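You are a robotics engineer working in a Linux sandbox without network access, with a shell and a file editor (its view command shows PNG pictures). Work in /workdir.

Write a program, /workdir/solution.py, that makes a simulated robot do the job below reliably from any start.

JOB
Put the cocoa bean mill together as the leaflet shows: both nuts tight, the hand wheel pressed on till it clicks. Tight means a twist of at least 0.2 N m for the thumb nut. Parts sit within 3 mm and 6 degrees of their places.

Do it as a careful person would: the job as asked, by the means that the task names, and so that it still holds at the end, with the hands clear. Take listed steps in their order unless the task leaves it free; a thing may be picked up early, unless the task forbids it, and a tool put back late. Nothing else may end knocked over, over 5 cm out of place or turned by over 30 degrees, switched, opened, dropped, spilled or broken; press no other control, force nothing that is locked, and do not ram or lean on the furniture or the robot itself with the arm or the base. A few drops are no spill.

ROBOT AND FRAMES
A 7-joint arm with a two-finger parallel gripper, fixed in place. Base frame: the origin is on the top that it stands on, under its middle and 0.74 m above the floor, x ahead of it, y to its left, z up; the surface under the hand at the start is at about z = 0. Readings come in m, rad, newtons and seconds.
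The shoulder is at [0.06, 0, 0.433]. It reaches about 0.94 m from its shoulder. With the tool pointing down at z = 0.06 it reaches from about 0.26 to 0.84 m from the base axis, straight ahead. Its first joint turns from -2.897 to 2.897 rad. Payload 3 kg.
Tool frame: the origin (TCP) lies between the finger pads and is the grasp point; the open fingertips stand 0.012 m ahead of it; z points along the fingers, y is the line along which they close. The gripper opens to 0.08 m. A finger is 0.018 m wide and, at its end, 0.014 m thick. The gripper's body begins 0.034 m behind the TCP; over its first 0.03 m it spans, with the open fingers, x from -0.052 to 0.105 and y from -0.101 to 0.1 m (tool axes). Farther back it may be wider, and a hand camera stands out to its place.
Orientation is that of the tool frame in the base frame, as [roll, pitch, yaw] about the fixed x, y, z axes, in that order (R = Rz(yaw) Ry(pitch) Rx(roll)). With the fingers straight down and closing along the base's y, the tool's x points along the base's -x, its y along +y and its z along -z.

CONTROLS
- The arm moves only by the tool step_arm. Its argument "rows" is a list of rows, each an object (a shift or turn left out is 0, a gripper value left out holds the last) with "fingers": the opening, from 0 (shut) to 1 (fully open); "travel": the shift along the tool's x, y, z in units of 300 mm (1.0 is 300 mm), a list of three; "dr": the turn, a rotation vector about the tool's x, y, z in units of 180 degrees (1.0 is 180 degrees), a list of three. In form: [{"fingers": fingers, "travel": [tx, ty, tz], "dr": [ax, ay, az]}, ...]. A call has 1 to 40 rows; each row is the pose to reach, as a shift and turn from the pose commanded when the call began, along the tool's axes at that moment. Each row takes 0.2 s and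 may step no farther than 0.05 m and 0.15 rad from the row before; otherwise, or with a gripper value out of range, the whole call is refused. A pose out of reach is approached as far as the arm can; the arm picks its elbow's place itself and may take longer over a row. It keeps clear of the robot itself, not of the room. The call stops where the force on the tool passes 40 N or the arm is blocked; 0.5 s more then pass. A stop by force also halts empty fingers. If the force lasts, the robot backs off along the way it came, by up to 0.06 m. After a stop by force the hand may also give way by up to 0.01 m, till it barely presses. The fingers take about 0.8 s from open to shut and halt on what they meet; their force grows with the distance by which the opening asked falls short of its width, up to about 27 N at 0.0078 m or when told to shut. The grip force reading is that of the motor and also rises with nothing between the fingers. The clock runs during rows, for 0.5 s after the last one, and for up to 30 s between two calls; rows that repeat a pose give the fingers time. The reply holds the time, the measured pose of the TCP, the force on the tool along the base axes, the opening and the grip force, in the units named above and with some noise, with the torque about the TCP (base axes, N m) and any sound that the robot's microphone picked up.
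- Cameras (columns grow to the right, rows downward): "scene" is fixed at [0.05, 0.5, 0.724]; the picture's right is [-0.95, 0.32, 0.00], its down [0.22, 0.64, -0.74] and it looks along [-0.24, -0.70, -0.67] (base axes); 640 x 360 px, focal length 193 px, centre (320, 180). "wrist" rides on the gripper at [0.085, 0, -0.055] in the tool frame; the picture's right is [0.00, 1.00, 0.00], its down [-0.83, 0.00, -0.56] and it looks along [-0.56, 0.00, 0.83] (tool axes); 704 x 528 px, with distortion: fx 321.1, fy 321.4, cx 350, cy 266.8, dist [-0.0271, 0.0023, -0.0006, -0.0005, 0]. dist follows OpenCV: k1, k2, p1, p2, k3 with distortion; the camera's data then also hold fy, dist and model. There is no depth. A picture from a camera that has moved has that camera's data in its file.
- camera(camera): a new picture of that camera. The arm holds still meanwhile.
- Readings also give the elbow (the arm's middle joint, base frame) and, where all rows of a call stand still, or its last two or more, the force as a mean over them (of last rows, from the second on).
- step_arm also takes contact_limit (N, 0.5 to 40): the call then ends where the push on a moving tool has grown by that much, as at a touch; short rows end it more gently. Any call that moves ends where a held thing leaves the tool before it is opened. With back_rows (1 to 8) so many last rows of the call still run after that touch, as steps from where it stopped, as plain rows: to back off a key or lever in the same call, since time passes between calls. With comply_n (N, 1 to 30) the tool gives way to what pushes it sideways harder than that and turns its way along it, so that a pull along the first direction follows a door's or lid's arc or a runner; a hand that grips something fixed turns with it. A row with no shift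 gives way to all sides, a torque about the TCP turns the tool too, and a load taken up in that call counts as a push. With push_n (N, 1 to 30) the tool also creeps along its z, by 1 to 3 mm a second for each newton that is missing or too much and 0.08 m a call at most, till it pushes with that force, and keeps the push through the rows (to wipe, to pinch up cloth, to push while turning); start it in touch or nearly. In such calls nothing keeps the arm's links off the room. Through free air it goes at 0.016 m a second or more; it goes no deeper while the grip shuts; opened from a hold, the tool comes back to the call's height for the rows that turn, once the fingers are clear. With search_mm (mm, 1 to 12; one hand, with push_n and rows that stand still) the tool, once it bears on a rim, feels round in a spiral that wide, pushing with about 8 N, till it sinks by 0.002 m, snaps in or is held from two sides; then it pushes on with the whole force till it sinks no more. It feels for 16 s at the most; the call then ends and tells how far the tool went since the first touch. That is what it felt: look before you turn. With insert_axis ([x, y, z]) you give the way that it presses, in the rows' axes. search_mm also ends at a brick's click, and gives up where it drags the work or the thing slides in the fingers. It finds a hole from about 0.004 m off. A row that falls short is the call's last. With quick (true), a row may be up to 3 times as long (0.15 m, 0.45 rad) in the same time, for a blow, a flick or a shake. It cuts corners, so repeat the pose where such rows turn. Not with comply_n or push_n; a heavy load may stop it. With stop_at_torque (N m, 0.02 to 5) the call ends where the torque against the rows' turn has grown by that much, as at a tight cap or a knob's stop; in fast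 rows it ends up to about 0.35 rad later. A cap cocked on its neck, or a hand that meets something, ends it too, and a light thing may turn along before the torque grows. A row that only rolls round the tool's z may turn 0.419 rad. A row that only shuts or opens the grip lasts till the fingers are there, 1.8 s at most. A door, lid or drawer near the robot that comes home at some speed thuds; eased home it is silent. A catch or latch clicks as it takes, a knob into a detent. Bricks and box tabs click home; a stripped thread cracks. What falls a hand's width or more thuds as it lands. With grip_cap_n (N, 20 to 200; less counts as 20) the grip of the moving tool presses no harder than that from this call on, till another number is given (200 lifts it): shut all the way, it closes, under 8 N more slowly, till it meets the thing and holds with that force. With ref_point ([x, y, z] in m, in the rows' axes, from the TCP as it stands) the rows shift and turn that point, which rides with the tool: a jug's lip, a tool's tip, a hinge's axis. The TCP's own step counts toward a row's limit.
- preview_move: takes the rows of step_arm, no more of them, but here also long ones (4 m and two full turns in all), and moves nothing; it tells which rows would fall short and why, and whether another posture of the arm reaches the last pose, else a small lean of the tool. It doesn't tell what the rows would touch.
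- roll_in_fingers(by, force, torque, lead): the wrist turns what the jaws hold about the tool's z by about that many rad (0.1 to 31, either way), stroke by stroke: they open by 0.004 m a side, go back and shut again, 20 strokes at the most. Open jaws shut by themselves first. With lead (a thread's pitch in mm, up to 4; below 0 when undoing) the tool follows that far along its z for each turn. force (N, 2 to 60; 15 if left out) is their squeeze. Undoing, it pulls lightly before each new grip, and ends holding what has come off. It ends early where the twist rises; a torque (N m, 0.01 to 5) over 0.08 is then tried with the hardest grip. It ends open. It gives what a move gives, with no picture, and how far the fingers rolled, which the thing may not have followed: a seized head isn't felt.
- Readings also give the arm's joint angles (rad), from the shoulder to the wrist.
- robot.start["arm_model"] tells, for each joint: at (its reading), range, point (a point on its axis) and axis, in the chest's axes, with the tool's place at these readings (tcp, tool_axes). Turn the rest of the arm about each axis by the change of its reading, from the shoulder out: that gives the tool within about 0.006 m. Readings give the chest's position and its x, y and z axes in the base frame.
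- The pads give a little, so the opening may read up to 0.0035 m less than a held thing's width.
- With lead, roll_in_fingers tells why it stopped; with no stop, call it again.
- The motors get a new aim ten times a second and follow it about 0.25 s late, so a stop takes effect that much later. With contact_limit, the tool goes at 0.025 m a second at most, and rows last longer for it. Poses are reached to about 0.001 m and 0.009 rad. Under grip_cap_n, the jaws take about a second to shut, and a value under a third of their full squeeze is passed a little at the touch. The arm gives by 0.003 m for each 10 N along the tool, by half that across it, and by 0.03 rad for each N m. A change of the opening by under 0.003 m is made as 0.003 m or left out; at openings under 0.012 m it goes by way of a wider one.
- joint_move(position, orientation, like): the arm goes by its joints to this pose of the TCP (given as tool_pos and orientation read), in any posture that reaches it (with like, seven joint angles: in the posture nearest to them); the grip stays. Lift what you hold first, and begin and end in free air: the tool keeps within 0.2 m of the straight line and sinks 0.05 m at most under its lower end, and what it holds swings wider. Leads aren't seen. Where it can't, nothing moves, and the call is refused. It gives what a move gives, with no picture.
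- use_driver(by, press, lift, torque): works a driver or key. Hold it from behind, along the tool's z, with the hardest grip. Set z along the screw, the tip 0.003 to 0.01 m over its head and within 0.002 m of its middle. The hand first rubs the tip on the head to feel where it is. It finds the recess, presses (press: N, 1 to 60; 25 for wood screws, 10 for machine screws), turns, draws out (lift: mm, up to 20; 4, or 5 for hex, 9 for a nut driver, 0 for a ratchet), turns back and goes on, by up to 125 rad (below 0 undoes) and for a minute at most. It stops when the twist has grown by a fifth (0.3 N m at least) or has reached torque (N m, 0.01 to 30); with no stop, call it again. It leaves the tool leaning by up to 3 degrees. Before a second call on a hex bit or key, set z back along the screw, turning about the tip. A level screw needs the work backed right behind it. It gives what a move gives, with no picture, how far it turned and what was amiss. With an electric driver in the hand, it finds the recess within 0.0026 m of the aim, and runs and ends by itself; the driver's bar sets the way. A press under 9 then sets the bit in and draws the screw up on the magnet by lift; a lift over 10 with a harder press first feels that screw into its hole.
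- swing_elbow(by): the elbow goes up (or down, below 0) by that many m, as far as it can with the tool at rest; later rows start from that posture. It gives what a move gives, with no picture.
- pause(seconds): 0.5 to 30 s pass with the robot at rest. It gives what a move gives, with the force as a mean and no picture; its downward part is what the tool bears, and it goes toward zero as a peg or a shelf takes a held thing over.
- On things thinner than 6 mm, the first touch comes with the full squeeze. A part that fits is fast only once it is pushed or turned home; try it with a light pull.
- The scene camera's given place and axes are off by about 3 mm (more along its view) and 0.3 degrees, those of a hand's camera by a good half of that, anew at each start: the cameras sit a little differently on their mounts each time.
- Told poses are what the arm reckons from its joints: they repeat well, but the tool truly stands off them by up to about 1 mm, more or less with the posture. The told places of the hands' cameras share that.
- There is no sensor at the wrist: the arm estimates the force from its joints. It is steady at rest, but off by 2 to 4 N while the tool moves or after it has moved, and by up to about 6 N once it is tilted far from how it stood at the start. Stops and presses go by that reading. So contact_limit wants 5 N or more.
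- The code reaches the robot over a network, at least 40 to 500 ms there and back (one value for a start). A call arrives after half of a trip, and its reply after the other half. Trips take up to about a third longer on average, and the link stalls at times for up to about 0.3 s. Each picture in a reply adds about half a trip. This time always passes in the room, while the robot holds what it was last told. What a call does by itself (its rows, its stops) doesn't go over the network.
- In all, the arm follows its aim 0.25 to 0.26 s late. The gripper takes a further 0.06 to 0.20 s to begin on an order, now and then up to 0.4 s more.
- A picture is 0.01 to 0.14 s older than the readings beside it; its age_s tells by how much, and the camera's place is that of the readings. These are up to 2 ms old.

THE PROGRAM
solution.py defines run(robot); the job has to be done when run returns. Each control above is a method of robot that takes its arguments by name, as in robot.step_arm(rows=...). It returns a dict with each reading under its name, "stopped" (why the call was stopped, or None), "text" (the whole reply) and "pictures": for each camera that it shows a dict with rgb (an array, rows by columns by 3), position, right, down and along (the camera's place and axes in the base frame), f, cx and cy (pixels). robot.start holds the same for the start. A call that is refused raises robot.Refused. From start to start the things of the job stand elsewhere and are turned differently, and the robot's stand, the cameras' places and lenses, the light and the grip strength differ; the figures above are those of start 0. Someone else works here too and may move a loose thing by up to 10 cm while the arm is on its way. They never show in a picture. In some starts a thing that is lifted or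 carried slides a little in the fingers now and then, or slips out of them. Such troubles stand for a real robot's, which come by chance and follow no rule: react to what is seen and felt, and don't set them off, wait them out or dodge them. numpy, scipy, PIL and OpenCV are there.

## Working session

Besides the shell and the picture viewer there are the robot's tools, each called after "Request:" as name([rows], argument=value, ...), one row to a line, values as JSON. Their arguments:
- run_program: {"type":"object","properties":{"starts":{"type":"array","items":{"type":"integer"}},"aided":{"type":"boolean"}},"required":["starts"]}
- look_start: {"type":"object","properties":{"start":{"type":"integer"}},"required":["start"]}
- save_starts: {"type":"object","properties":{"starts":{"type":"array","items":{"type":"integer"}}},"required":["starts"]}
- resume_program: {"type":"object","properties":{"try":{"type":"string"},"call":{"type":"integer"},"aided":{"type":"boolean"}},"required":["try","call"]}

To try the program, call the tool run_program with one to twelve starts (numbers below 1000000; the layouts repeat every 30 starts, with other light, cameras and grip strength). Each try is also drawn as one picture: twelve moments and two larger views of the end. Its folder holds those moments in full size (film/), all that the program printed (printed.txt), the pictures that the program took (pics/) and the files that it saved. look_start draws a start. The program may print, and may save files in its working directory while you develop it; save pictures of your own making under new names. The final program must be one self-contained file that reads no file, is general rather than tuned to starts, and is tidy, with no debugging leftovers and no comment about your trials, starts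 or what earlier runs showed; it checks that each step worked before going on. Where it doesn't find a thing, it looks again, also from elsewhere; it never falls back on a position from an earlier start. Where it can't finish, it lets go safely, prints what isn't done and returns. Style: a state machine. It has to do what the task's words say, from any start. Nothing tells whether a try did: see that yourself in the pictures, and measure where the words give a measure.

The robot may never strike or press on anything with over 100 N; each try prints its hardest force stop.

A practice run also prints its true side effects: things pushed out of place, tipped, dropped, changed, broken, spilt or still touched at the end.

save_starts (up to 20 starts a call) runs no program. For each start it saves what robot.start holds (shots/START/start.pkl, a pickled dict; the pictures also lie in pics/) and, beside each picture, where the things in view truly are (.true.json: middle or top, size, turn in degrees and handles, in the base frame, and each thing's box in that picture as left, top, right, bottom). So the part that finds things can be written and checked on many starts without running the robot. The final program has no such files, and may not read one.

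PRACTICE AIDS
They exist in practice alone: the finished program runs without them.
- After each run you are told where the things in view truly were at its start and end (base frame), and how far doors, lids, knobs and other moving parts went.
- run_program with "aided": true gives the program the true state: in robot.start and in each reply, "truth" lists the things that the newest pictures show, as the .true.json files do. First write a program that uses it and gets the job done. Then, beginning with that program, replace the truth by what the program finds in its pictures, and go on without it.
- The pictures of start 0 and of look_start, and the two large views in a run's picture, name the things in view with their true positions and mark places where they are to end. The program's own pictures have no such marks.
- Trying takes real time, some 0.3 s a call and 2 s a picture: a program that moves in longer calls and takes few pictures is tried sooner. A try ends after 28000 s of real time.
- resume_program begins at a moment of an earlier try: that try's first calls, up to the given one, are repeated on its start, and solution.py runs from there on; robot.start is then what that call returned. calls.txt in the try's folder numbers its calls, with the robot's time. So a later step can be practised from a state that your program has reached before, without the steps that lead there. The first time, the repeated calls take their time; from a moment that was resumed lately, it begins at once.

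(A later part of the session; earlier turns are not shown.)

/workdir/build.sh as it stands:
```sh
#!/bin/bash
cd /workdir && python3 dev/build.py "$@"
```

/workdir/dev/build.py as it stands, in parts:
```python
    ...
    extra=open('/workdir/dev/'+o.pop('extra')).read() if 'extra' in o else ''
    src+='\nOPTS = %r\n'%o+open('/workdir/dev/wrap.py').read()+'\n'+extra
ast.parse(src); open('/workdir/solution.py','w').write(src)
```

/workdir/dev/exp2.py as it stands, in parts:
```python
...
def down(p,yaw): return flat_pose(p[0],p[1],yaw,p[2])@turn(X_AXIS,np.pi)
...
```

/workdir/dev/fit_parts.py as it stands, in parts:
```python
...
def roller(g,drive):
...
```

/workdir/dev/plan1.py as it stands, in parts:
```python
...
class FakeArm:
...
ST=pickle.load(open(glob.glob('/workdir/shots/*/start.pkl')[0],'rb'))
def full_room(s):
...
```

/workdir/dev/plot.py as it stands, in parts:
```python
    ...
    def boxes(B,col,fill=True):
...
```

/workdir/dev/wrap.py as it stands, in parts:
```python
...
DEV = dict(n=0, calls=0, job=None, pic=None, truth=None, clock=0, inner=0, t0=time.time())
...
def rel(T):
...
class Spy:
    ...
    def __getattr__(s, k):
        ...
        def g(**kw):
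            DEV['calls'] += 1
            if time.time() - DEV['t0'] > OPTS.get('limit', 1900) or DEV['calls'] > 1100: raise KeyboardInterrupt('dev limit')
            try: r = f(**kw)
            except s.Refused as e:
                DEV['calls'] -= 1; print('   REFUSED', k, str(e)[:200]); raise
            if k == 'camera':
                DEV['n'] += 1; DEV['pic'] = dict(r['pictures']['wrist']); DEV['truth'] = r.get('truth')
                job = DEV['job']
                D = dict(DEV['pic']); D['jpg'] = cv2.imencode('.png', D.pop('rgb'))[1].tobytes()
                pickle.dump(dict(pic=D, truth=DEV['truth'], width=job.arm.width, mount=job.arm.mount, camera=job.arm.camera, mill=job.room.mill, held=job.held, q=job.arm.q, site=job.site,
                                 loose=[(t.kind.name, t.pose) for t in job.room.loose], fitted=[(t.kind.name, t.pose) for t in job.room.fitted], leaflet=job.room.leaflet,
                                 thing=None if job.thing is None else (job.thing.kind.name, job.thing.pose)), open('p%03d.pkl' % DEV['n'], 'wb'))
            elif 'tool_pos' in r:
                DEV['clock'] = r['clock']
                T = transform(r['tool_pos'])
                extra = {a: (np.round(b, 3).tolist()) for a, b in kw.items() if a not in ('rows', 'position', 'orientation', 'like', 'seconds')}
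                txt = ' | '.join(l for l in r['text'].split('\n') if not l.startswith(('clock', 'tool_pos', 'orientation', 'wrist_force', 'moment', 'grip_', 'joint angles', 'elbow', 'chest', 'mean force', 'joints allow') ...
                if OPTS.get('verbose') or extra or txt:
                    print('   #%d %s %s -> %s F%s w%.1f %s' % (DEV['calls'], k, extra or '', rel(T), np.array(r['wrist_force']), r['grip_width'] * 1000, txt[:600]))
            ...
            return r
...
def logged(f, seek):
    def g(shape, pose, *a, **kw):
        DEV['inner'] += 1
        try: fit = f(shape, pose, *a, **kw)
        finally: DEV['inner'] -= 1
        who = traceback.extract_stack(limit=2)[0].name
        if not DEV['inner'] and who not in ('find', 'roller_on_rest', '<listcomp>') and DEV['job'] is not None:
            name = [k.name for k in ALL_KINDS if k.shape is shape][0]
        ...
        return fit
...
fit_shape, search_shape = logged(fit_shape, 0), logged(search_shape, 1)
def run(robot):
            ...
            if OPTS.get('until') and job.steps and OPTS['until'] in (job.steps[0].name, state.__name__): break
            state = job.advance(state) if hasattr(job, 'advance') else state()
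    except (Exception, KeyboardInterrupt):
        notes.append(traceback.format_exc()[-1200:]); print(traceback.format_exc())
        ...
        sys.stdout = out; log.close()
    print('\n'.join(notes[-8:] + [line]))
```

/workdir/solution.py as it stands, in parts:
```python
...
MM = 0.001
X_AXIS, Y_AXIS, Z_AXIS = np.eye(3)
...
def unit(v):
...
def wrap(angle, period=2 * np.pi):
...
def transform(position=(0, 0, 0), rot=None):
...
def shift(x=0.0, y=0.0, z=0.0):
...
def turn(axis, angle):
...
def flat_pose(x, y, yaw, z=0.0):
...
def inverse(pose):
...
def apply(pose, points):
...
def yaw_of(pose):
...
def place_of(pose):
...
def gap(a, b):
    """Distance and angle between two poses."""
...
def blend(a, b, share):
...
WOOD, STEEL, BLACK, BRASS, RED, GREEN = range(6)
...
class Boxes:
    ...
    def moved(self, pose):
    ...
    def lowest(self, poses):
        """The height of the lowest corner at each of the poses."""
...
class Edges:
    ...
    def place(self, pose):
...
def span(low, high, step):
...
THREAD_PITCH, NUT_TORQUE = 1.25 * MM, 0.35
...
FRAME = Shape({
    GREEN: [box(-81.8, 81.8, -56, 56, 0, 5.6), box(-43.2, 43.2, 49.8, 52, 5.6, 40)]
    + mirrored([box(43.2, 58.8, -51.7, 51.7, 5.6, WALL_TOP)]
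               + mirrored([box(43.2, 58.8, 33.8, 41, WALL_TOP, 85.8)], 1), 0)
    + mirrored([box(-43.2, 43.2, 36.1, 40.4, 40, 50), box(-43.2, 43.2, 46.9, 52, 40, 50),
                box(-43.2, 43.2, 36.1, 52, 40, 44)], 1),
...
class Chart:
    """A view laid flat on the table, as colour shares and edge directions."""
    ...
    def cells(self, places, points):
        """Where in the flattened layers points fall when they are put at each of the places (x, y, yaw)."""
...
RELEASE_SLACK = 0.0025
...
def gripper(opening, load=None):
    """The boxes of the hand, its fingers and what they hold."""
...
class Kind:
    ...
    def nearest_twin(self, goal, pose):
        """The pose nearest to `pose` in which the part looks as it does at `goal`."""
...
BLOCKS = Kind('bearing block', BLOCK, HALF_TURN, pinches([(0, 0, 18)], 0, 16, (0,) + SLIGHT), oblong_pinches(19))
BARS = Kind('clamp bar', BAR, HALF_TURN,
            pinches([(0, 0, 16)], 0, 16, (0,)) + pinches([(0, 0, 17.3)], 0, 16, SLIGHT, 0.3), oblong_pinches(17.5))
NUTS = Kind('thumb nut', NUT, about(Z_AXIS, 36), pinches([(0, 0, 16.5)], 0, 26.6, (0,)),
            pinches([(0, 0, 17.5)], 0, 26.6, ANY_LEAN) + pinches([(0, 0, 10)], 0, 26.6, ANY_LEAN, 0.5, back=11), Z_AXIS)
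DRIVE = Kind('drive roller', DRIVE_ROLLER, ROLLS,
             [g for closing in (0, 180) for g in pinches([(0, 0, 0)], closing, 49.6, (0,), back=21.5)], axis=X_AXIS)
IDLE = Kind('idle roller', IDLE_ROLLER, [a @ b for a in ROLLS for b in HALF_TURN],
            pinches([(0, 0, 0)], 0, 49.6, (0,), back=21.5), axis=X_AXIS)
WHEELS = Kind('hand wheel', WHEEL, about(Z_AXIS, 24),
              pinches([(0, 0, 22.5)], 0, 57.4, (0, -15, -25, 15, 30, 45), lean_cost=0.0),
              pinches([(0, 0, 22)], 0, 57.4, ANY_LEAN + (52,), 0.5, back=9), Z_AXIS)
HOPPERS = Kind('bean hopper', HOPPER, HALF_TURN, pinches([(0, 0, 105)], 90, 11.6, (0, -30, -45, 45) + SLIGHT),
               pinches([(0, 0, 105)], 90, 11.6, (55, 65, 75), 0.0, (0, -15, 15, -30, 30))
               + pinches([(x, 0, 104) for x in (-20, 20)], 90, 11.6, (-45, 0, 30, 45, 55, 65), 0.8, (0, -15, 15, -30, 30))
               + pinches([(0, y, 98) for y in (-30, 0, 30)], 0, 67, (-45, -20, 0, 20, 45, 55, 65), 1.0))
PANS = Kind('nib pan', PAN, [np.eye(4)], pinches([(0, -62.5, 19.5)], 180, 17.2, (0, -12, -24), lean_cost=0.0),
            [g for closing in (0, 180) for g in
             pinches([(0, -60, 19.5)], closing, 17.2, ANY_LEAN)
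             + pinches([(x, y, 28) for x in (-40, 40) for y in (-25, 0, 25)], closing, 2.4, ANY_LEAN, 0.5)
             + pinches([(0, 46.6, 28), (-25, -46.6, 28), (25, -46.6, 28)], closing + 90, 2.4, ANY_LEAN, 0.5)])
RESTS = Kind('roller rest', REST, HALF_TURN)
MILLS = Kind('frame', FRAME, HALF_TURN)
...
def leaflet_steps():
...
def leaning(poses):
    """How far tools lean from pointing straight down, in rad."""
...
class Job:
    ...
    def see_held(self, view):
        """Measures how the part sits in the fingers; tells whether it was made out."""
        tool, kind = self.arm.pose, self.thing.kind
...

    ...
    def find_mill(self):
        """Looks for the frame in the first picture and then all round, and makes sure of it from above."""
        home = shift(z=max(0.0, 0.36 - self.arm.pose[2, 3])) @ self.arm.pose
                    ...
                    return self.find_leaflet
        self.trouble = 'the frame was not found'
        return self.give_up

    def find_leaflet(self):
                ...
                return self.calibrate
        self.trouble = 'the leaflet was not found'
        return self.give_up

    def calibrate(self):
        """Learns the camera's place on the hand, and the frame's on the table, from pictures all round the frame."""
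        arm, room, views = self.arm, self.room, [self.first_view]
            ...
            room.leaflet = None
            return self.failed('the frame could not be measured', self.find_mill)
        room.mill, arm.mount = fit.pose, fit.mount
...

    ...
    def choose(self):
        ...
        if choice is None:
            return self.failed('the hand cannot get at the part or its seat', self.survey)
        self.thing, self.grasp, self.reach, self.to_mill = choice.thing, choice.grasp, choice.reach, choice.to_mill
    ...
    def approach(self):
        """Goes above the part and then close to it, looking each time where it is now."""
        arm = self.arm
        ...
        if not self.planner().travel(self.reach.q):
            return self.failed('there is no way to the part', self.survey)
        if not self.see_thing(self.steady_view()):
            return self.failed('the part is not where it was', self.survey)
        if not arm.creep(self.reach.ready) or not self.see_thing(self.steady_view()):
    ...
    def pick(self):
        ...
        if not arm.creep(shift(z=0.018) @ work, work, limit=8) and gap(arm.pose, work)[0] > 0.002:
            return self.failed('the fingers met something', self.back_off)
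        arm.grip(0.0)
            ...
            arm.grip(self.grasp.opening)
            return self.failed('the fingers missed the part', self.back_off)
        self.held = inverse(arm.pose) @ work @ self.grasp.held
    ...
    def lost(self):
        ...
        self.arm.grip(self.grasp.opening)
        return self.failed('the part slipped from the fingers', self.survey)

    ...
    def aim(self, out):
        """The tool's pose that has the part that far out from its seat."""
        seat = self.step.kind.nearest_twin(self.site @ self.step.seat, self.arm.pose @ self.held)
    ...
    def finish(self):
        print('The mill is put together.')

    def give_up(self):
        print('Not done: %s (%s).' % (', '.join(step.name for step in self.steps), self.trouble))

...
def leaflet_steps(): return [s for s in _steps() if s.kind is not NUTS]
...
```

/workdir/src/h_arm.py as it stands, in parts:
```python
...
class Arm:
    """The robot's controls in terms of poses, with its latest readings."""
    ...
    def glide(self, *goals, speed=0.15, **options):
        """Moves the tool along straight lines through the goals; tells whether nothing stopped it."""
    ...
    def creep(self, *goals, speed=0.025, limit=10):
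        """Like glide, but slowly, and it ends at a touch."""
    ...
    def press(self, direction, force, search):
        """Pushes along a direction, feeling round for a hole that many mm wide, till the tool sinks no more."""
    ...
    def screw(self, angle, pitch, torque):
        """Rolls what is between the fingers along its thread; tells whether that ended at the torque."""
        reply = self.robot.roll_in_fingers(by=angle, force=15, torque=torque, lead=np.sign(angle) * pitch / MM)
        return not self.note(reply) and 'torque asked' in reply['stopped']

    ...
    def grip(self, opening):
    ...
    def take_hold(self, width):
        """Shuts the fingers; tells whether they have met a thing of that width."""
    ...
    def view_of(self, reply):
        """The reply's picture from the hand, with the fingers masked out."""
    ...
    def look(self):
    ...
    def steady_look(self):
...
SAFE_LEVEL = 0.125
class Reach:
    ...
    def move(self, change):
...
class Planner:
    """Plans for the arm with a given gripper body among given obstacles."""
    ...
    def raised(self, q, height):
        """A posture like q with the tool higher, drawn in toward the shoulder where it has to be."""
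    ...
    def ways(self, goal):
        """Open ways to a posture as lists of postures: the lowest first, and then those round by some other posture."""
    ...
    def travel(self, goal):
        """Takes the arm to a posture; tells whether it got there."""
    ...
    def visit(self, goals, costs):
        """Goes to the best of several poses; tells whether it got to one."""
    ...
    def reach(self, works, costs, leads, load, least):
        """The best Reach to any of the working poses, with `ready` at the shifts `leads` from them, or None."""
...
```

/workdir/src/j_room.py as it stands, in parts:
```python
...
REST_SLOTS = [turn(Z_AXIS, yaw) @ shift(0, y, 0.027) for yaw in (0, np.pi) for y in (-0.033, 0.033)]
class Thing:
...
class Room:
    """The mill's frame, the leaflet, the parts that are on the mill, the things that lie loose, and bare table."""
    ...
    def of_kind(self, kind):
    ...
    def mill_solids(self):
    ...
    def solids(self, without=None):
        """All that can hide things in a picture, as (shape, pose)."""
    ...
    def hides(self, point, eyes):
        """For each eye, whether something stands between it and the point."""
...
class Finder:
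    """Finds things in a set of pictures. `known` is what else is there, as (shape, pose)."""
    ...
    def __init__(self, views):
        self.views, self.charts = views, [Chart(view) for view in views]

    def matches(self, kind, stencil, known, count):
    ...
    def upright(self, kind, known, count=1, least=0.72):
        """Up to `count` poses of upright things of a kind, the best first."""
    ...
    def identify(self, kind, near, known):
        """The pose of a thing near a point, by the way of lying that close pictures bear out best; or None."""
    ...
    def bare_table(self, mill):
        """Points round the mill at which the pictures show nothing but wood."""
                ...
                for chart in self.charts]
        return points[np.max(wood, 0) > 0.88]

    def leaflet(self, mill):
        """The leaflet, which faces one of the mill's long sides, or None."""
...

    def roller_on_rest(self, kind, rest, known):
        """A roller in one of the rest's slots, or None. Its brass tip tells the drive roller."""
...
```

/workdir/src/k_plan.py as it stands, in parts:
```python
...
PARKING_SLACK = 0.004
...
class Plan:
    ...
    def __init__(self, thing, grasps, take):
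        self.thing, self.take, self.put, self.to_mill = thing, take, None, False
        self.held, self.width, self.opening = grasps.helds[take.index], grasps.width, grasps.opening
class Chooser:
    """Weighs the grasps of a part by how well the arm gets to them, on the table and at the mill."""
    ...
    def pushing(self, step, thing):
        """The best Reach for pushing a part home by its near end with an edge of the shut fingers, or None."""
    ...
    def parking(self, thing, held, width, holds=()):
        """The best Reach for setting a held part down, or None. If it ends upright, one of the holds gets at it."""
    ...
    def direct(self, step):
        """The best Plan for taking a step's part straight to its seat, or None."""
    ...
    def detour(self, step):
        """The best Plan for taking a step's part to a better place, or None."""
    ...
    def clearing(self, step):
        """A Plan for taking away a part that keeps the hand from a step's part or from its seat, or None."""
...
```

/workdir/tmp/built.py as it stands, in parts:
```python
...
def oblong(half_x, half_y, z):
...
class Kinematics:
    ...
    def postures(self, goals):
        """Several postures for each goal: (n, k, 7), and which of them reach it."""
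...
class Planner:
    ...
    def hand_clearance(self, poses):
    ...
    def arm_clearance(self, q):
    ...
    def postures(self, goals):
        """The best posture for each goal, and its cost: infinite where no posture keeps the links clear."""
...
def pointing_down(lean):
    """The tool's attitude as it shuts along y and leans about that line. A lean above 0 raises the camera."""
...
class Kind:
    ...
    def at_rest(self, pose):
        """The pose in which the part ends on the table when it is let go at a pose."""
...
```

```bash
cd /workdir && cat tmp/p1.txt | tail -5; cat > src/m_job.py <<'EOF'


# --------------------------------------------------------------------------
# The job, as a state machine: each state does its part and returns the next
# --------------------------------------------------------------------------

class Hunt:
    """The search for a part: points to look at from above, places where it may lie, and those ruled out."""

    def __init__(self, kind, clue, mill):
        grid = apply(mill, list(itertools.product((-0.4, -0.2, 0, 0.2, 0.4), (-0.25, -0.03, 0.17), [0])))
        self.kind, self.leads, self.ruled_out = kind, [], []
        self.vantages = [clue * (1, 1, 0)] + sorted(grid, key=lambda point: np.linalg.norm(point - clue))


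class Job:
    MOST_TRIES, MOST_STATES = 14, 900
    SEATED = 0.0025
    SEEN = 0.35
    GAZE = turn(X_AXIS, 0.25)
    SWINGS = [np.eye(4)] + [turn((np.cos(side), np.sin(side), 0), tilt)
                            for tilt in (0.25, 0.5, 0.75) for side in np.arange(12) * np.pi / 6]
    SURVEYS = (((-0.3, -0.04), (0, -0.04), (0.3, -0.04)), ((0.35, 0.12), (0.2, -0.22), (-0.2, -0.22), (-0.3, 0.12)))

    def __init__(self, robot):
        self.arm, self.room, self.steps = Arm(robot), Room(), leaflet_steps()
        self.chooser = Chooser(self.arm, self.room)
        self.first_view = self.arm.view_of(robot.start)
        self.plan = self.hunt = None
        self.reach = None      # the Reach along which the hand has come down
        self.held = None       # the part's pose in the tool's axes
        self.site = None       # the frame's pose as the arm reckons it in its present posture
        self.trouble = ''

    def run(self):
        state = self.find_mill
        for _ in range(self.MOST_STATES):
            state = self.advance(state)
            if state is None:
                return
        self.advance(self.failed('it takes too many moves', self.give_up))

    def advance(self, state):
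        try:
            return state()
        except Slipped:
            return self.lost
        except self.arm.robot.Refused:
            return self.failed('a move was refused', self.back_off if self.held is None else self.set_aside)

    def failed(self, trouble, state, tries=0):
        """Notes what went wrong, counts it as that many more tries at the present step, and goes on with `state`."""
        self.trouble = trouble
        self.step.tries += tries
        return state

    @property
    def step(self):
        return self.steps[0]

    @property
    def thing(self):
        return None if self.plan is None else self.plan.thing

    # ---- moving ----

    def planner(self, level=SAFE_LEVEL - 0.025):
        """For ways above a level; unless told otherwise, that is above all that may stand on the table."""
        load = None if self.held is None else self.thing.kind.shape.boxes.moved(self.held)
        obstacles = self.room.obstacles([] if self.held is None else [self.thing], level)
        return Planner(self.arm, gripper(self.arm.width, load), obstacles)

    def draw_back(self):
        """Goes back from a working pose to where the Reach is ready."""
        if self.reach is not None:
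            lead = unit(self.reach.ready[:3, 3] - self.reach.work[:3, 3])
            left = (self.reach.ready[:3, 3] - self.arm.pose[:3, 3]) @ lead
            if left > MM:
                self.arm.glide(shift(*(left * lead)) @ self.arm.pose, speed=0.05)

    def retreat(self):
        """Goes back the way it came, or else straight up, till the hand and its load are above all on the table."""
        arm = self.arm
        if self.reach is not None:
            self.draw_back()
            arm.glide(transform(self.reach.above[:3, 3], arm.pose[:3, :3]), speed=0.12)
            self.reach = None
        missing = SAFE_LEVEL - self.planner().body.lowest(arm.pose[None])[0]
        if missing > 0.01:
            arm.creep(shift(z=missing) @ arm.pose)

    def let_go(self, slack):
        self.thing.pose, self.held = self.arm.pose @ self.held, None
        self.arm.grip(self.plan.width + 2 * slack)

    # ---- looking ----

    def look_at(self, target, distance, side=None):
        """A picture of a point from above, or at a slant from a side (rad) with a free view; or None."""
        outs = np.array(self.SWINGS)[:, :3, 2]
        costs = 3 * np.arccos(outs[:, 2])
        if side is not None:
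            costs = 3 * np.arccos(np.clip(outs @ unit((np.cos(side), np.sin(side), 1.6)), -1, 1))
            costs += 6 * self.room.hides(target, target + distance * outs)
        rolls = np.arange(12) * np.pi / 6
        goals = [shift(*target) @ swing @ flat_pose(0, 0, yaw_of(self.room.mill) + roll, distance) @ turn(X_AXIS, np.pi)
                 @ inverse(self.arm.camera @ self.GAZE) for swing in self.SWINGS for roll in rolls]
        costs = (costs[:, None] + (1.5 if side is None else 0) * np.abs(np.sin(rolls))).ravel()
        return self.arm.steady_look() if self.planner().visit(goals, costs) else None

    def see_mill(self, view):
        """Measures the frame's place anew."""
        others = [(t.kind.shape, t.pose) for t in self.room.fitted + self.room.loose]
        fit = fit_shape(FRAME, self.site, [view], (0.001, 0.001, 0.0006, 0.002, 0.002, 0.003), (5, 3, 2, 1.5), others)
        if fit.score > 0.25:
            self.site = fit.pose

    def see_held(self, view):
        """Measures how the part sits in the fingers; tells whether it was made out."""
        tool, kind = self.arm.pose, self.thing.kind
        pitches = [0] if kind.axis is X_AXIS else span(-0.3, 0.3, 0.03)
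        ranges = span(-0.011, 0.011, MM), [0], span(-0.006, 0.01, MM), [0], pitches, [0]
        fit = search_shape(kind.shape, tool @ self.held, view, ranges, (0.002, 0.0005, 0.002, 0.01, 0.012, 0.01),
                           self.room.mill_solids(), tool)
        if fit.score > self.SEEN:
            self.held = inverse(tool) @ kind.nearest_twin(fit.pose, tool @ self.held)
        self.thing.pose = tool @ self.held
        return fit.score > self.SEEN

    def see_thing(self, view):
        """Brings the place of the thing to be taken up to date; tells whether, for all that shows, it is there."""
        thing = self.thing
        ranges = span(-0.004, 0.004, MM), span(-0.004, 0.004, MM), [0], [0], [0], span(-0.06, 0.06, 0.03)
        fit = search_shape(thing.kind.shape, thing.pose, view, ranges, (0.002, 0.002, 0, 0, 0, 0.03), self.room.solids(thing))
        if fit.score > self.SEEN and fit.samples > 30:
            pose = thing.kind.nearest_twin(fit.pose, thing.pose)
            self.reach.move(pose @ inverse(thing.pose))
            thing.pose = pose
        return fit.score > self.SEEN or fit.samples <= 30

    def see_on_mill(self, view):
        """How far out from its seat the part is, or None if it is not on its way in at all."""
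        step, thing = self.step, self.thing
        self.see_mill(view)
        seat = step.kind.nearest_twin(self.site @ step.seat, thing.pose)
        ranges = [way * span(0, step.entry, MM) if way else [0] for way in step.way]
        ranges += [[0], [0], span(-0.3, 0.3, 0.05) if step.kind in (BLOCKS, BARS) else [0]]
        spread = np.r_[0.0007 + 0.002 * np.abs(step.way), 0.02, 0.02, 0.03]
        fit = search_shape(step.kind.shape, seat, view, ranges, spread, self.room.mill_solids(),
                           transform(seat[:3, 3], self.site[:3, :3]))
        if fit.score < self.SEEN:
            return None
        thing.pose = fit.pose
        return (fit.pose[:3, 3] - seat[:3, 3]) @ self.way

    # ---- getting to know the table ----

    def find_mill(self):
        """Looks for the frame in the first picture and then all round, and makes sure of it from above."""
        home = shift(z=max(0.0, 0.36 - self.arm.pose[2, 3])) @ self.arm.pose
        for yaw in (None, 0.5, -0.5, 1.0, 0.0, 0.25, -0.25, 0.75, -0.75) if self.step.tries < self.MOST_TRIES else ():
            if yaw is None or self.planner().visit([home @ turn(Z_AXIS, yaw * np.pi)], np.zeros(1)):
                guesses = Finder([self.first_view if yaw is None else self.arm.look()]).upright(MILLS, [], least=0.58)
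                if guesses:
                    self.room.mill = guesses[0]
                    view = self.look_at(guesses[0][:3, 3], 0.5)
                    found = [] if view is None else Finder([view]).upright(MILLS, [])
                    if found:
                        self.room.mill, self.first_view = found[0], view
                        return self.find_leaflet
        return self.failed('the frame was not found', self.give_up)

    def find_leaflet(self):
        """The leaflet stands behind the mill, and so tells its front."""
        room = self.room
        for y in (None, 0.15, -0.15):
            view = self.first_view if y is None else self.look_at(apply(room.mill, (0, y, 0)), 0.55)
            room.leaflet = None if view is None else Finder([view]).leaflet(room.mill)
            if room.leaflet is not None:
                if apply(inverse(room.mill), room.leaflet[:3, 3])[1] < 0:
                    room.mill = room.mill @ turn(Z_AXIS, np.pi)
                return self.calibrate
        return self.failed('the leaflet was not found', self.find_mill, 5)

    def calibrate(self):
        """Learns the camera's place on the hand, and the frame's on the table, from pictures all round the frame."""
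        arm, room, views = self.arm, self.room, [self.first_view]
        for yaw in np.radians([45, 135, 225, 315]):
            goals = [room.mill @ turn(Z_AXIS, yaw + aside) @ shift(out, 0, height) @ turn(X_AXIS, np.pi)
                     for aside in (0, -0.4, 0.4) for out, height in ((0.06, 0.16), (0.02, 0.16), (0.04, 0.21))]
            if self.planner().visit(goals, 0.3 * np.arange(len(goals))):
                views.append(arm.steady_look())
        fit = fit_shape(FRAME, room.mill, views, (0.01, 0.01, 0, 0, 0, 0.05), (14, 10, 7, 5, 3, 2, 2, 1.5, 1.5),
                        mount=arm.mount)
        if len(views) < 3 or fit.score < self.SEEN:
            room.leaflet = None
            return self.failed('the frame could not be measured', self.find_mill, 5)
        room.mill, arm.mount = fit.pose, fit.mount
        return self.survey

    def lacking(self, kind):
        """How many things of a kind are still to be found."""
        return (1 if kind is RESTS else sum(step.kind is kind for step in self.steps)) - len(self.room.of_kind(kind))

    def survey(self):
        """Finds what stands on the table, in pictures from high above."""
        room, kinds = self.room, (RESTS, DRIVE, IDLE, HOPPERS, PANS, WHEELS, BLOCKS, BARS, NUTS)
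        for spots in self.SURVEYS:
            if any(map(self.lacking, kinds)):
                finder = Finder(self.look_at(apply(room.mill, (x, y, 0)), 0.48) for x, y in spots)
                room.bare = np.vstack([room.bare, finder.bare_table(room.mill)])
                for kind in filter(self.lacking, kinds):
                    rests = room.of_kind(RESTS) if kind in (DRIVE, IDLE) else []
                    poses = finder.on_rest(kind, rests[0].pose, room.solids()) if rests else []
                    poses = poses or finder.upright(kind, room.solids(), self.lacking(kind))
                    room.loose += [Thing(kind, pose) for pose in poses]
        return self.choose

    def mislay(self):
        """Forgets the place of the part in hand. A roller may be on its rest, wherever that is now."""
        room, thing = self.room, self.thing
        self.retreat()
        room.loose.remove(thing)
        self.hunt = Hunt(thing.kind, thing.middle, room.mill)
        if thing.kind in (DRIVE, IDLE):
            room.loose = [t for t in room.loose if t.kind not in (RESTS, DRIVE, IDLE)]
            return self.survey
        return self.search

    def search(self):
        """Looks from one place after another till something shows that may be the part."""
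        hunt = self.hunt
        while hunt.vantages and not hunt.leads:
            leads = Finder([self.look_at(hunt.vantages.pop(0), 0.4)]).leads(hunt.kind, self.room.solids())
            hunt.leads = [a for a in leads if all(np.linalg.norm(a - b) > 0.025 for b in hunt.ruled_out)][:2]
        return self.inspect if hunt.leads else self.failed('a %s was not found' % hunt.kind.name, self.choose, 5)

    def inspect(self):
        """Looks closely from three sides at what may be the part, to tell whether it is and how it lies."""
        hunt = self.hunt
        point = hunt.leads.pop(0)
        first = np.arctan2(point[1], point[0])
        finder = Finder(self.look_at(point, 0.24, first + side) for side in np.radians([-120, 0, 120]))
        pose = finder.identify(hunt.kind, point, self.room.solids())
        if pose is None:
            hunt.ruled_out.append(point)
            return self.search
        self.room.loose.append(Thing(hunt.kind, pose))
        return self.choose

    # ---- taking a part ----

    def choose(self):
        """Plans the next move: the part to its seat, else to a better place, else another out of its way."""
        if not self.steps:
            return self.finish
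        step, chooser, self.site = self.step, self.chooser, None
        step.tries += 1
        if step.tries > self.MOST_TRIES:
            return self.give_up
        self.plan = chooser.direct(step) or chooser.detour(step) or chooser.clearing(step)
        if self.plan is not None:
            return self.approach
        things = self.room.of_kind(step.kind)
        self.room.loose = [thing for thing in self.room.loose if thing not in things[:1]]
        self.hunt = Hunt(step.kind, things[0].middle if things else self.room.mill[:3, 3], self.room.mill)
        return self.failed('the hand cannot get at the part or its seat', self.search, 3) if things else self.search

    def approach(self):
        """Goes above the part and then close to it, looking each time where it is now."""
        arm, take = self.arm, self.plan.take
        arm.grip(self.plan.opening)
        if not self.planner().travel(take.above_posture):
            return self.failed('there is no way to the part', self.back_off)
        self.reach = take
        if not self.see_thing(arm.steady_look()):
            return self.failed('the part is not where it was', self.mislay)
        if not arm.creep(take.ready):
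            return self.failed('the hand met something', self.back_off)
        if not self.see_thing(arm.steady_look()):
            return self.failed('the part is not where it was', self.mislay)
        return self.pick

    def back_off(self):
        """Gives up a grasp, and looks at the part afresh."""
        if self.thing not in self.room.loose:
            self.retreat()
            return self.choose
        self.chooser.spoilt.append(self.plan.take.work)
        return self.mislay

    def pick(self):
        arm, plan, work = self.arm, self.plan, self.plan.take.work
        arm.creep(blend(work, plan.take.ready, 0.65), work, speed=arm.GENTLE, limit=8)
        if gap(arm.pose, work)[0] > 0.0025:
            return self.failed('the fingers met something', self.back_off)
        if not arm.take_hold(plan.width):
            arm.grip(plan.opening)
            return self.failed('the fingers missed the part', self.back_off)
        self.held = inverse(arm.pose) @ work @ plan.held
        self.held[1, 3] = plan.held[1, 3]
        return self.carry

    def carry(self):
        """Brings the part to where it is to be put: close over the table if there is such a way, else high up."""
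        put = self.plan.put
        self.draw_back()
        planner = self.planner(level=0.0)
        goal = planner.raised(put.ready_posture, 0.025)
        if not any(planner.ways(goal)):
            self.retreat()
            planner, goal = self.planner(), put.above_posture
        self.reach = None
        if planner.travel(goal):
            self.reach = put
            if self.arm.creep(put.ready):
                self.site = self.room.mill if self.plan.to_mill else None
                return self.line_up if self.plan.to_mill else self.set_down
        self.chooser.spoilt.append(put.work)
        return self.failed('the way is blocked', self.set_aside)

    def lost(self):
        """The part has left the fingers; at the mill, it may have fallen toward its seat."""
        self.let_go(RELEASE_SLACK)
        return self.failed('the part slipped from the fingers', self.mislay if self.site is None else self.check)

    def set_aside(self):
        """Finds a place for a part that can't go where it was meant to: a free one, else its old one, else here."""
        plan, self.site = self.plan, None
        self.retreat()
        if plan.put is plan.take:
            return self.set_down
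        plan.put = (self.chooser.parking(plan.thing, self.held, plan.width) if plan.to_mill else None) or plan.take
        plan.to_mill = False
        return self.carry

    def set_down(self):
        """Lowers the part till it or the hand is at the table. Unless it then lies as it is held, it is looked at."""
        arm, thing = self.arm, self.thing
        seen = self.see_held(arm.steady_look())
        goal = arm.pose if self.reach is None else self.reach.work
        room = min(apply(goal @ self.held, thing.kind.tips)[:, 2].min() + MM,
                   gripper(self.plan.width + 2 * PARKING_SLACK).lowest(goal[None])[0] - MM)
        arm.creep(shift(z=-room) @ goal, speed=arm.GENTLE, limit=6)
        self.let_go(PARKING_SLACK)
        self.retreat()
        drop, fall = gap(thing.pose, thing.kind.at_rest(thing.pose))
        thing.pose = thing.kind.at_rest(thing.pose)
        return self.choose if seen and drop < 0.008 and fall < 0.3 else self.mislay

    # ---- putting it on the mill ----

    @property
    def way(self):
        return self.site[:3, :3] @ self.step.way

    def aim(self, out):
        """The tool's pose that has the part that far out from its seat."""
        seat = self.step.kind.nearest_twin(self.site @ self.step.aim, self.arm.pose @ self.held)
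        return shift(*(out * self.way)) @ seat @ inverse(self.held)

    def depth_left(self):
        return ((self.arm.pose @ self.held)[:3, 3] - (self.site @ self.step.seat)[:3, 3]) @ self.way

    def line_up(self):
        """Closes in on the mill in two stages, each with a picture that shows both the part and the frame."""
        self.arm.heard = ''
        for out in (0.012, 0.003):
            self.arm.creep(self.aim(self.step.entry + out))
            view = self.arm.steady_look()
            if not self.see_held(view):
                return self.failed('the part is not made out in the fingers', self.set_aside)
            self.see_mill(view)
        return self.insert

    def insert(self):
        arm, step = self.arm, self.step
        arm.creep(self.aim(step.entry + MM), self.aim(step.short - 0.0015), speed=arm.GENTLE)
        if self.depth_left() > step.short + self.SEATED and step.way is Z_AXIS:
            arm.press(-self.way, 10, 3)
        if self.depth_left() > step.short + step.slack:
            return self.failed('the part does not go in', self.back_out)
        return getattr(self, step.securing)

    def back_out(self):
        self.draw_back()
        self.plan.setbacks += 1
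        return self.line_up if self.plan.setbacks < 3 else self.set_aside

    def release(self):
        self.let_go(RELEASE_SLACK)
        return self.check

    def check(self):
        """Looks whether the part, now free of the fingers, sits in its place."""
        out = self.see_on_mill(self.arm.steady_look())
        if out is None:
            return self.failed('the part is not on the mill', self.mislay)
        if out > self.SEATED or (self.step.kind is WHEELS and 'snap' not in self.arm.heard):
            return self.failed('the part does not sit right', self.grip_anew)
        return self.next_step

    def grip_anew(self):
        """Takes hold again of a part that is only part of the way in."""
        arm, plan = self.arm, self.plan
        pose = plan.thing.kind.nearest_twin(plan.thing.pose, arm.pose @ plan.held)
        arm.creep(pose @ inverse(plan.held), speed=arm.GENTLE, limit=8)
        self.held = plan.held
        if arm.take_hold(plan.width):
            return self.back_out
        self.let_go(RELEASE_SLACK)
        return self.failed('the fingers missed the part', self.mislay)

    def tighten(self):
        """Centres the hand on the stud and runs the nut down. One that binds too high is undone a little first."""
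        arm, plan = self.arm, self.plan
        self.let_go(PARKING_SLACK)
        self.held = plan.held
        arm.creep(self.aim(self.step.short), speed=arm.GENTLE)
        if not arm.take_hold(plan.width):
            return self.lost
        for _ in range(9):
            if arm.screw(31, THREAD_PITCH, NUT_TORQUE):
                out = self.see_on_mill(arm.steady_look())
                if out is not None and out < self.SEATED:
                    return self.next_step
                arm.screw(-12, THREAD_PITCH, 2 * NUT_TORQUE)
            if self.depth_left() < -MM:
                arm.creep(self.aim(0.003))
        self.let_go(PARKING_SLACK)
        return self.failed('the nut does not come tight', self.give_up)

    def press_on(self):
        if 'snap' not in self.arm.heard:
            self.arm.press(-self.way, 30, 3)
        return self.release if 'snap' in self.arm.heard else self.failed('the wheel does not click', self.back_out)

    def leave_halfway(self):
        self.let_go(RELEASE_SLACK)
        self.retreat()
        return self.push_home

    def push_home(self):
        """The hand has no room to take the pan all the way in, so the shut fingers push it."""
        arm = self.arm
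        arm.grip(0.0)
        for limit in (8, 12, 16):
            push = self.chooser.pushing(self.step, self.thing)
            if push is not None and self.planner().travel(push.above_posture):
                self.reach = push
                if arm.creep(push.ready):
                    arm.creep(push.work, speed=arm.GENTLE, limit=limit)
                left = gap(arm.pose, push.work)[0]
                self.draw_back()
                if left < self.SEATED and self.see_on_mill(arm.steady_look()) is not None:
                    return self.next_step
                self.retreat()
        return self.failed('the pan does not go home', self.give_up)

    def next_step(self):
        step, thing, self.held = self.steps.pop(0), self.thing, None
        thing.pose = step.kind.nearest_twin(self.room.mill @ step.seat, thing.pose)
        self.room.loose.remove(thing)
        self.room.fitted.append(thing)
        self.chooser.spoilt.clear()
        self.retreat()
        return self.choose

    # ---- the end ----

    def finish(self):
        print('The mill is put together.')

    def give_up(self):
        print('Not done: %s (%s).' % (', '.join(step.name for step in self.steps), self.trouble))
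        if self.held is not None:
            self.set_down()
        self.retreat()


def run(robot):
    Job(robot).run()
EOF
python3 - <<'EOF'
p='/workdir/src/k_plan.py'; s=open(p).read()
s=s.replace("self.thing, self.take, self.put, self.to_mill = thing, take, None, False","self.thing, self.take, self.put, self.to_mill, self.setbacks = thing, take, None, False, 0")
open(p,'w').write(s)
p='/workdir/src/j_room.py'; s=open(p).read()
s=s.replace("        self.views, self.charts = views, [Chart(view) for view in views]\n","        self.views = [view for view in views if view is not None]\n        self.charts = [Chart(view) for view in self.views]\n")
old=s[s.index("    def roller_on_rest"):]
new='''    def on_rest(self, kind, rest, known):
        """Like upright, for a roller in one of the rest's slots. Its brass tip tells the drive roller."""
        def brass(slot):
            tip = np.c_[np.linspace(0.064, 0.074, 6), np.zeros(6), np.full(6, slot[2, 3] + 0.002)]
            return max((chart.layers.take(chart.cells(np.array([place_of(slot)]), tip) + BRASS).mean()
                        for chart in self.charts), default=0)

        slots = [rest @ slot for slot in REST_SLOTS]
        slots = [slot for slot in slots if all(gap(slot, pose)[0] > 0.02 for _, pose in known)]
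        if kind is DRIVE:
            slots = [slot for slot in sorted(slots, key=brass)[-1:] if brass(slot) > 0.2]
        fits = [fit_shape(kind.shape, slot, self.views, (0.002, 0.001, 0, 0, 0, 0.01), (3, 2, 2), known, axes=slot)
                for slot in slots]
        return [fit.pose for fit in sorted(fits, key=lambda fit: fit.score)[-1:] if fit.score > 0.35]
'''
s=s.replace(old,new)
s=s.replace("        return points[np.max(wood, 0) > 0.88]","        return points[np.max(wood + [np.zeros(len(points))], 0) > 0.88]")
open(p,'w').write(s)
p='/workdir/src/h_arm.py'; s=open(p).read()
s=s.replace('''tells whether that ended at the torque."""
        reply''','''tells whether that ended at the torque."""
        self.held_width = None
        reply''')
open(p,'w').write(s)
p='/workdir/dev/wrap.py'; s=open(p).read()
s=s.replace("who not in ('find', 'roller_on_rest', '<listcomp>')","who not in ('upright', 'on_rest', 'identify', '<listcomp>')")
s=s.replace("'joints allow')) and l.strip())","'joints allow', 'stops so far')) and l.strip())\n                DEV['stops'] = ([l for l in r['text'].split('\\n') if l.startswith('stops so far')] or [''])[0]; txt = txt.replace('the force on the tool changed by as much as was asked', 'TOUCH').split('; the commanded')[0] + (' ' + DEV['stops'] if 'passed its limit' in txt else '')")
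s=s.replace("""            state = job.advance(state) if hasattr(job, 'advance') else state()
""","""            was = state.__name__
            state = job.advance(state)
            if was in ('insert', 'press_on') and job.held is not None: print('   depth left %.1f' % (job.depth_left() / MM))
            if was == 'choose' and state is not None and state.__name__ == 'approach':
                p = job.plan; print('   plan %s at %s tilt %.0f w%.0f o%.0f lean %.0f cost %.1f -> %s %s lean %.0f cost %.1f' % (p.thing.kind.name, rel(p.thing.pose), np.degrees(p.thing.kind.tilt(p.thing.pose[2, :3])), p.width / MM, p.opening / MM, np.degrees(leaning(p.take.work)), p.take.cost, 'mill' if p.to_mill else 'PARK', rel(p.put.work), np.degrees(leaning(p.put.work)), p.put.cost))
            if was == 'inspect' and state.__name__ == 'choose':
                t = job.room.loose[-1]; print('   found %s at %s up %s' % (t.kind.name, rel(transform(t.middle)), np.round(t.pose[2, :3], 2).tolist())); pickle.dump((DEV['n'], t.kind.name, t.pose, 'inspect'), open('fits.pkl', 'ab'))
            if was == 'search': print('   leads', [rel(transform(p)) for p in job.hunt.leads])
            if was == 'survey': print('   loose', [(t.kind.name, rel(t.pose)) for t in job.room.loose])
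""")
s=s.replace("    print('\\n'.join(notes[-8:] + [line]))","    print('\\n'.join(notes[-12:] + [line]))")
open(p,'w').write(s)
EOF
export OMP_NUM_THREADS=1 OPENBLAS_NUM_THREADS=1; ./build.sh "dict(verbose=1)" && python3 -c "
import sys; sys.path.insert(0,'dev')
from lib import *
print('ok')"; awk 'length>125' solution.py | head -20 | cut -c1-80
```

```text
10 17s bar*3.3(w16 l0>10 t0) nut*5.5(w27 l40>10 t0) wheel<hopper*1.1(w12 l5>5 t0) NOPUSH
11 17s bar*4.6(w16 l30>20 t0) wheel*3.0(w58 l25>15 t0) hopper*3.6(w12 l40>40 t0)
12 5s bar*3.3(w16 l0>10 t0)
13 12s nut*3.5(w27 l20>0 t0)
14 8s block*5.3(w16 l20>15 t0) pan*1.5(w2 l0>0 t0)
ok
        fit = search_shape(thing.kind.shape, thing.pose, view, ranges, (0.002, 0
                pickle.dump(dict(pic=D, truth=DEV['truth'], width=job.arm.width,
                                 loose=[(t.kind.name, t.pose) for t in job.room.
                                 thing=None if job.thing is None else (job.thing
                extra = {a: (np.round(b, 3).tolist()) for a, b in kw.items() if 
                txt = ' | '.join(l for l in r['text'].split('\n') if not l.start
                DEV['stops'] = ([l for l in r['text'].split('\n') if l.startswit
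                    print('   #%d %s %s -> %s F%s w%.1f %s' % (DEV['calls'], k, 
                if OPTS.get('keys') and k != 'step_arm' and k != 'joint_move' an
            print('   p%03d %s %.2f n%d at %s moved %s rot %s' % (DEV['n'], who,
        job = DEV['job'] = unplain(snap['job'], {}); job.arm.robot = Spy(robot);
            line = '[%s] %s t=%.0f #%d real %.0f %s' % (state.__name__, job.step
            pickle.dump(dict(job=plain(job, {}), calls=DEV['calls'], n=DEV['n'],
                p = job.plan; print('   plan %s at %s tilt %.0f w%.0f o%.0f lean
                t = job.room.loose[-1]; print('   found %s at %s up %s' % (t.kin
```

```bash
cd /workdir && ls -la src && export OMP_NUM_THREADS=1 OPENBLAS_NUM_THREADS=1 && cat > tmp/t.py <<'EOF'
import sys; sys.path.insert(0,'dev')
from plan1 import *
for s in (10,):
    R=full_room(s); arm=FakeArm(ST); C=Chooser(arm,R); steps=leaflet_steps()
    for st in steps[:10]:
        th=R.of_kind(st.kind)[0]; R.loose.remove(th); th.pose=R.mill@st.seat; R.fitted.append(th)
    st=steps[10]; th=R.of_kind(PANS)[0]
    end = R.mill @ st.seat @ shift(0, st.kind.shape.low[1], 0.013)
    P=Planner(arm,gripper(0),R.obstacles([th]))
    for tilt, quarter in itertools.product(np.radians(np.arange(15, 41, 3)), (1,3)):
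        tool = turn(X_AXIS, tilt) @ turn(Z_AXIS, quarter * np.pi / 2) @ pointing_down(0)
        tips = apply(tool, oblong(9, 13, 12) * MM)
        w=end @ shift(*-tips[np.argsort(tips[:, 1])[2:]].mean(0)) @ tool
        W=np.array([shift(*(R.mill[:3,:3]@(0,-d,z)))@w for d,z in ((0,0),(0.04,0),(0.06,0),(0.07,0),(0.078,0),(0.07,0.05),(0.07,0.1))])
        q,reached=arm.kinematics.postures(W)
        print('  %.0f'%np.degrees(tilt),quarter,'hand',(P.hand_clearance(W)*1e3).round(0),'arm',[round(1e3*P.arm_clearance(q[i][reached[i]]).max()) if reached[i].any() else None for i in range(len(W))])
EOF
python3 tmp/t.py; for r in 020_start33 020_start36 020_start38 020_start39 020_start47 020_start50 020_start31 020_start44 020_start51; do echo $r; grep -n "DROP" runs/$r/log.txt | cut -c1-250; done
```

```text
total 136
drwxr-xr-x  2 agent agent  4096 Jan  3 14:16 .
drwxr-xr-x 10 agent agent  4096 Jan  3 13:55 ..
-rw-r--r--  1 agent agent  2388 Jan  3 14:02 a_base.py
-rw-r--r--  1 agent agent  7785 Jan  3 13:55 b_shape.py
-rw-r--r--  1 agent agent 10413 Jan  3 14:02 c_view.py
-rw-r--r--  1 agent agent  3666 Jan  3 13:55 d_parts.py
-rw-r--r--  1 agent agent  9242 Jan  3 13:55 e_find.py
-rw-r--r--  1 agent agent  5131 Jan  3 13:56 f_kin.py
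-rw-r--r--  1 agent agent  2246 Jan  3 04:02 g_body.py
-rw-r--r--  1 agent agent 14631 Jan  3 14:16 h_arm.py
-rw-r--r--  1 agent agent 13023 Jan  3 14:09 i_kinds.py
-rw-r--r--  1 agent agent  7732 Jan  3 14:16 j_room.py
-rw-r--r--  1 agent agent 10594 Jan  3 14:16 k_plan.py
-rw-r--r--  1 agent agent 23045 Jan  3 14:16 m_job.py
  15 1 hand [-37. -25.  -6.   4.   6.   4.  19.] arm [11, 40, 40, 40, 40, 40, 25]
  15 3 hand [-9. 14. 14. 12.  6. 21. 21.] arm [11, 40, 40, 40, 40, 40, 25]
  18 1 hand [-41. -22.  -2.   8.   2.   9.  14.] arm [18, 40, 40, 40, 40, 40, 20]
  18 3 hand [-6. 13. 13.  8.  2. 17. 17.] arm [18, 40, 40, 40, 40, 40, 20]
  21 1 hand [-44. -18.   2.   4.  -2.   8.   8.] arm [25, 40, 40, 40, 40, 40, 15]
  21 3 hand [-2. 12. 11.  4. -2. 12. 12.] arm [25, 40, 40, 40, 40, 40, 14]
  24 1 hand [-47. -13.   6.  -0.  -6.   4.   4.] arm [31, 40, 40, 40, 39, 40, 10]
  24 3 hand [ 1. 11.  6. -0. -6. 10. 10.] arm [31, 40, 40, 40, 39, 38, 10]
  27 1 hand [-48.  -8.   2.  -5. -10.   4.   4.] arm [38, 40, 40, 38, 33, 33, 13]
  27 3 hand [  4.  10.   2.  -5. -10.   6.   6.] arm [38, 40, 40, 38, 33, 30, 13]
  30 1 hand [-43.  -3.  -3.  -9. -15.   3.   3.] arm [40, 40, 38, 32, 27, 24, 25]
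  30 3 hand [  6.   6.  -3.  -9. -15.   3.   3.] arm [40, 40, 38, 32, 27, 21, 25]
  33 1 hand [-38.   2.  -6. -13. -19.   1.   1.] arm [40, 40, 32, 26, 21, 15, 39]
  33 3 hand [ -1.  -1.  -6. -13. -19.   1.   1.] arm [40, 40, 32, 26, 21, 13, 39]
  36 1 hand [-33.   5.  -9. -16. -21.   1.   1.] arm [40, 40, 27, 20, 15, 6, 40]
  36 3 hand [ -8.  -8.  -9. -16. -21.   1.   1.] arm [40, 40, 27, 20, 15, 5, 40]
  39 1 hand [-27.   3. -11. -18. -24.   1.   1.] arm [40, 33, 21, 14, 9, 2, 40]
  39 3 hand [-14. -14. -14. -18. -24.   1.   1.] arm [40, 33, 21, 14, 9, 2, 40]
020_start33
243:[choose] right clamp bar t=313 #193 real 336 DROP clamp bar at [-223.9  146.7  140.2] picked [-223.5  147.3    0. ] -> ('[-222.9  150.6    6. ]', 0)
464:[choose]  t=589 #360 real 610 DROP nib pan at [-420.4  201.2  144.3] picked [-420.2  139.7    0. ] -> ('[-417.9  150.6   15. ]', 0)
020_start36
195:[choose] right clamp bar t=233 #154 real 251 DROP clamp bar at [-224.7   31.7  141.2] picked [-224.    32.1    0. ] -> ('[-218.4   32.2    6. ]', 0)
020_start38
020_start39
437:[choose]  t=493 #335 real 535 DROP nib pan at [-205.1 -316.   144.9] picked [-143.4 -301.3    0. ] -> ('[-228.4 -296.7   15. ]', 0)
020_start47
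92:[choose] drive roller t=140 #82 real 140 DROP bearing block at [ 51.7   0.5 139. ] picked [-243.2  -33.4    0. ] -> ('[-123.8 -109.6    8. ]', 90)
240:[choose] hand wheel t=301 #196 real 303 DROP clamp bar at [ 50.9  -0.9 140.2] picked [-74.5  92.9   0. ] -> ('[-108.6  201.4    8. ]', 90)
020_start50
308:[choose] bean hopper t=375 #240 real 400 DROP hand wheel at [114.8 -18.3  73.2] picked [ 110.1 -129.4    0. ] -> ('[ -90.5 -367.8   15. ]', 180)
020_start31
020_start44
020_start51
129:[choose] drive roller t=169 #109 real 184 DROP bearing block at [ 50.4   0.2 139.2] picked [-481.3  140.2    0. ] -> None
272:[choose] bean hopper t=317 #218 real 334 DROP hand wheel at [ 194.6 -230.4  147.2] picked [ 195.1 -230.2    0. ] -> None
```

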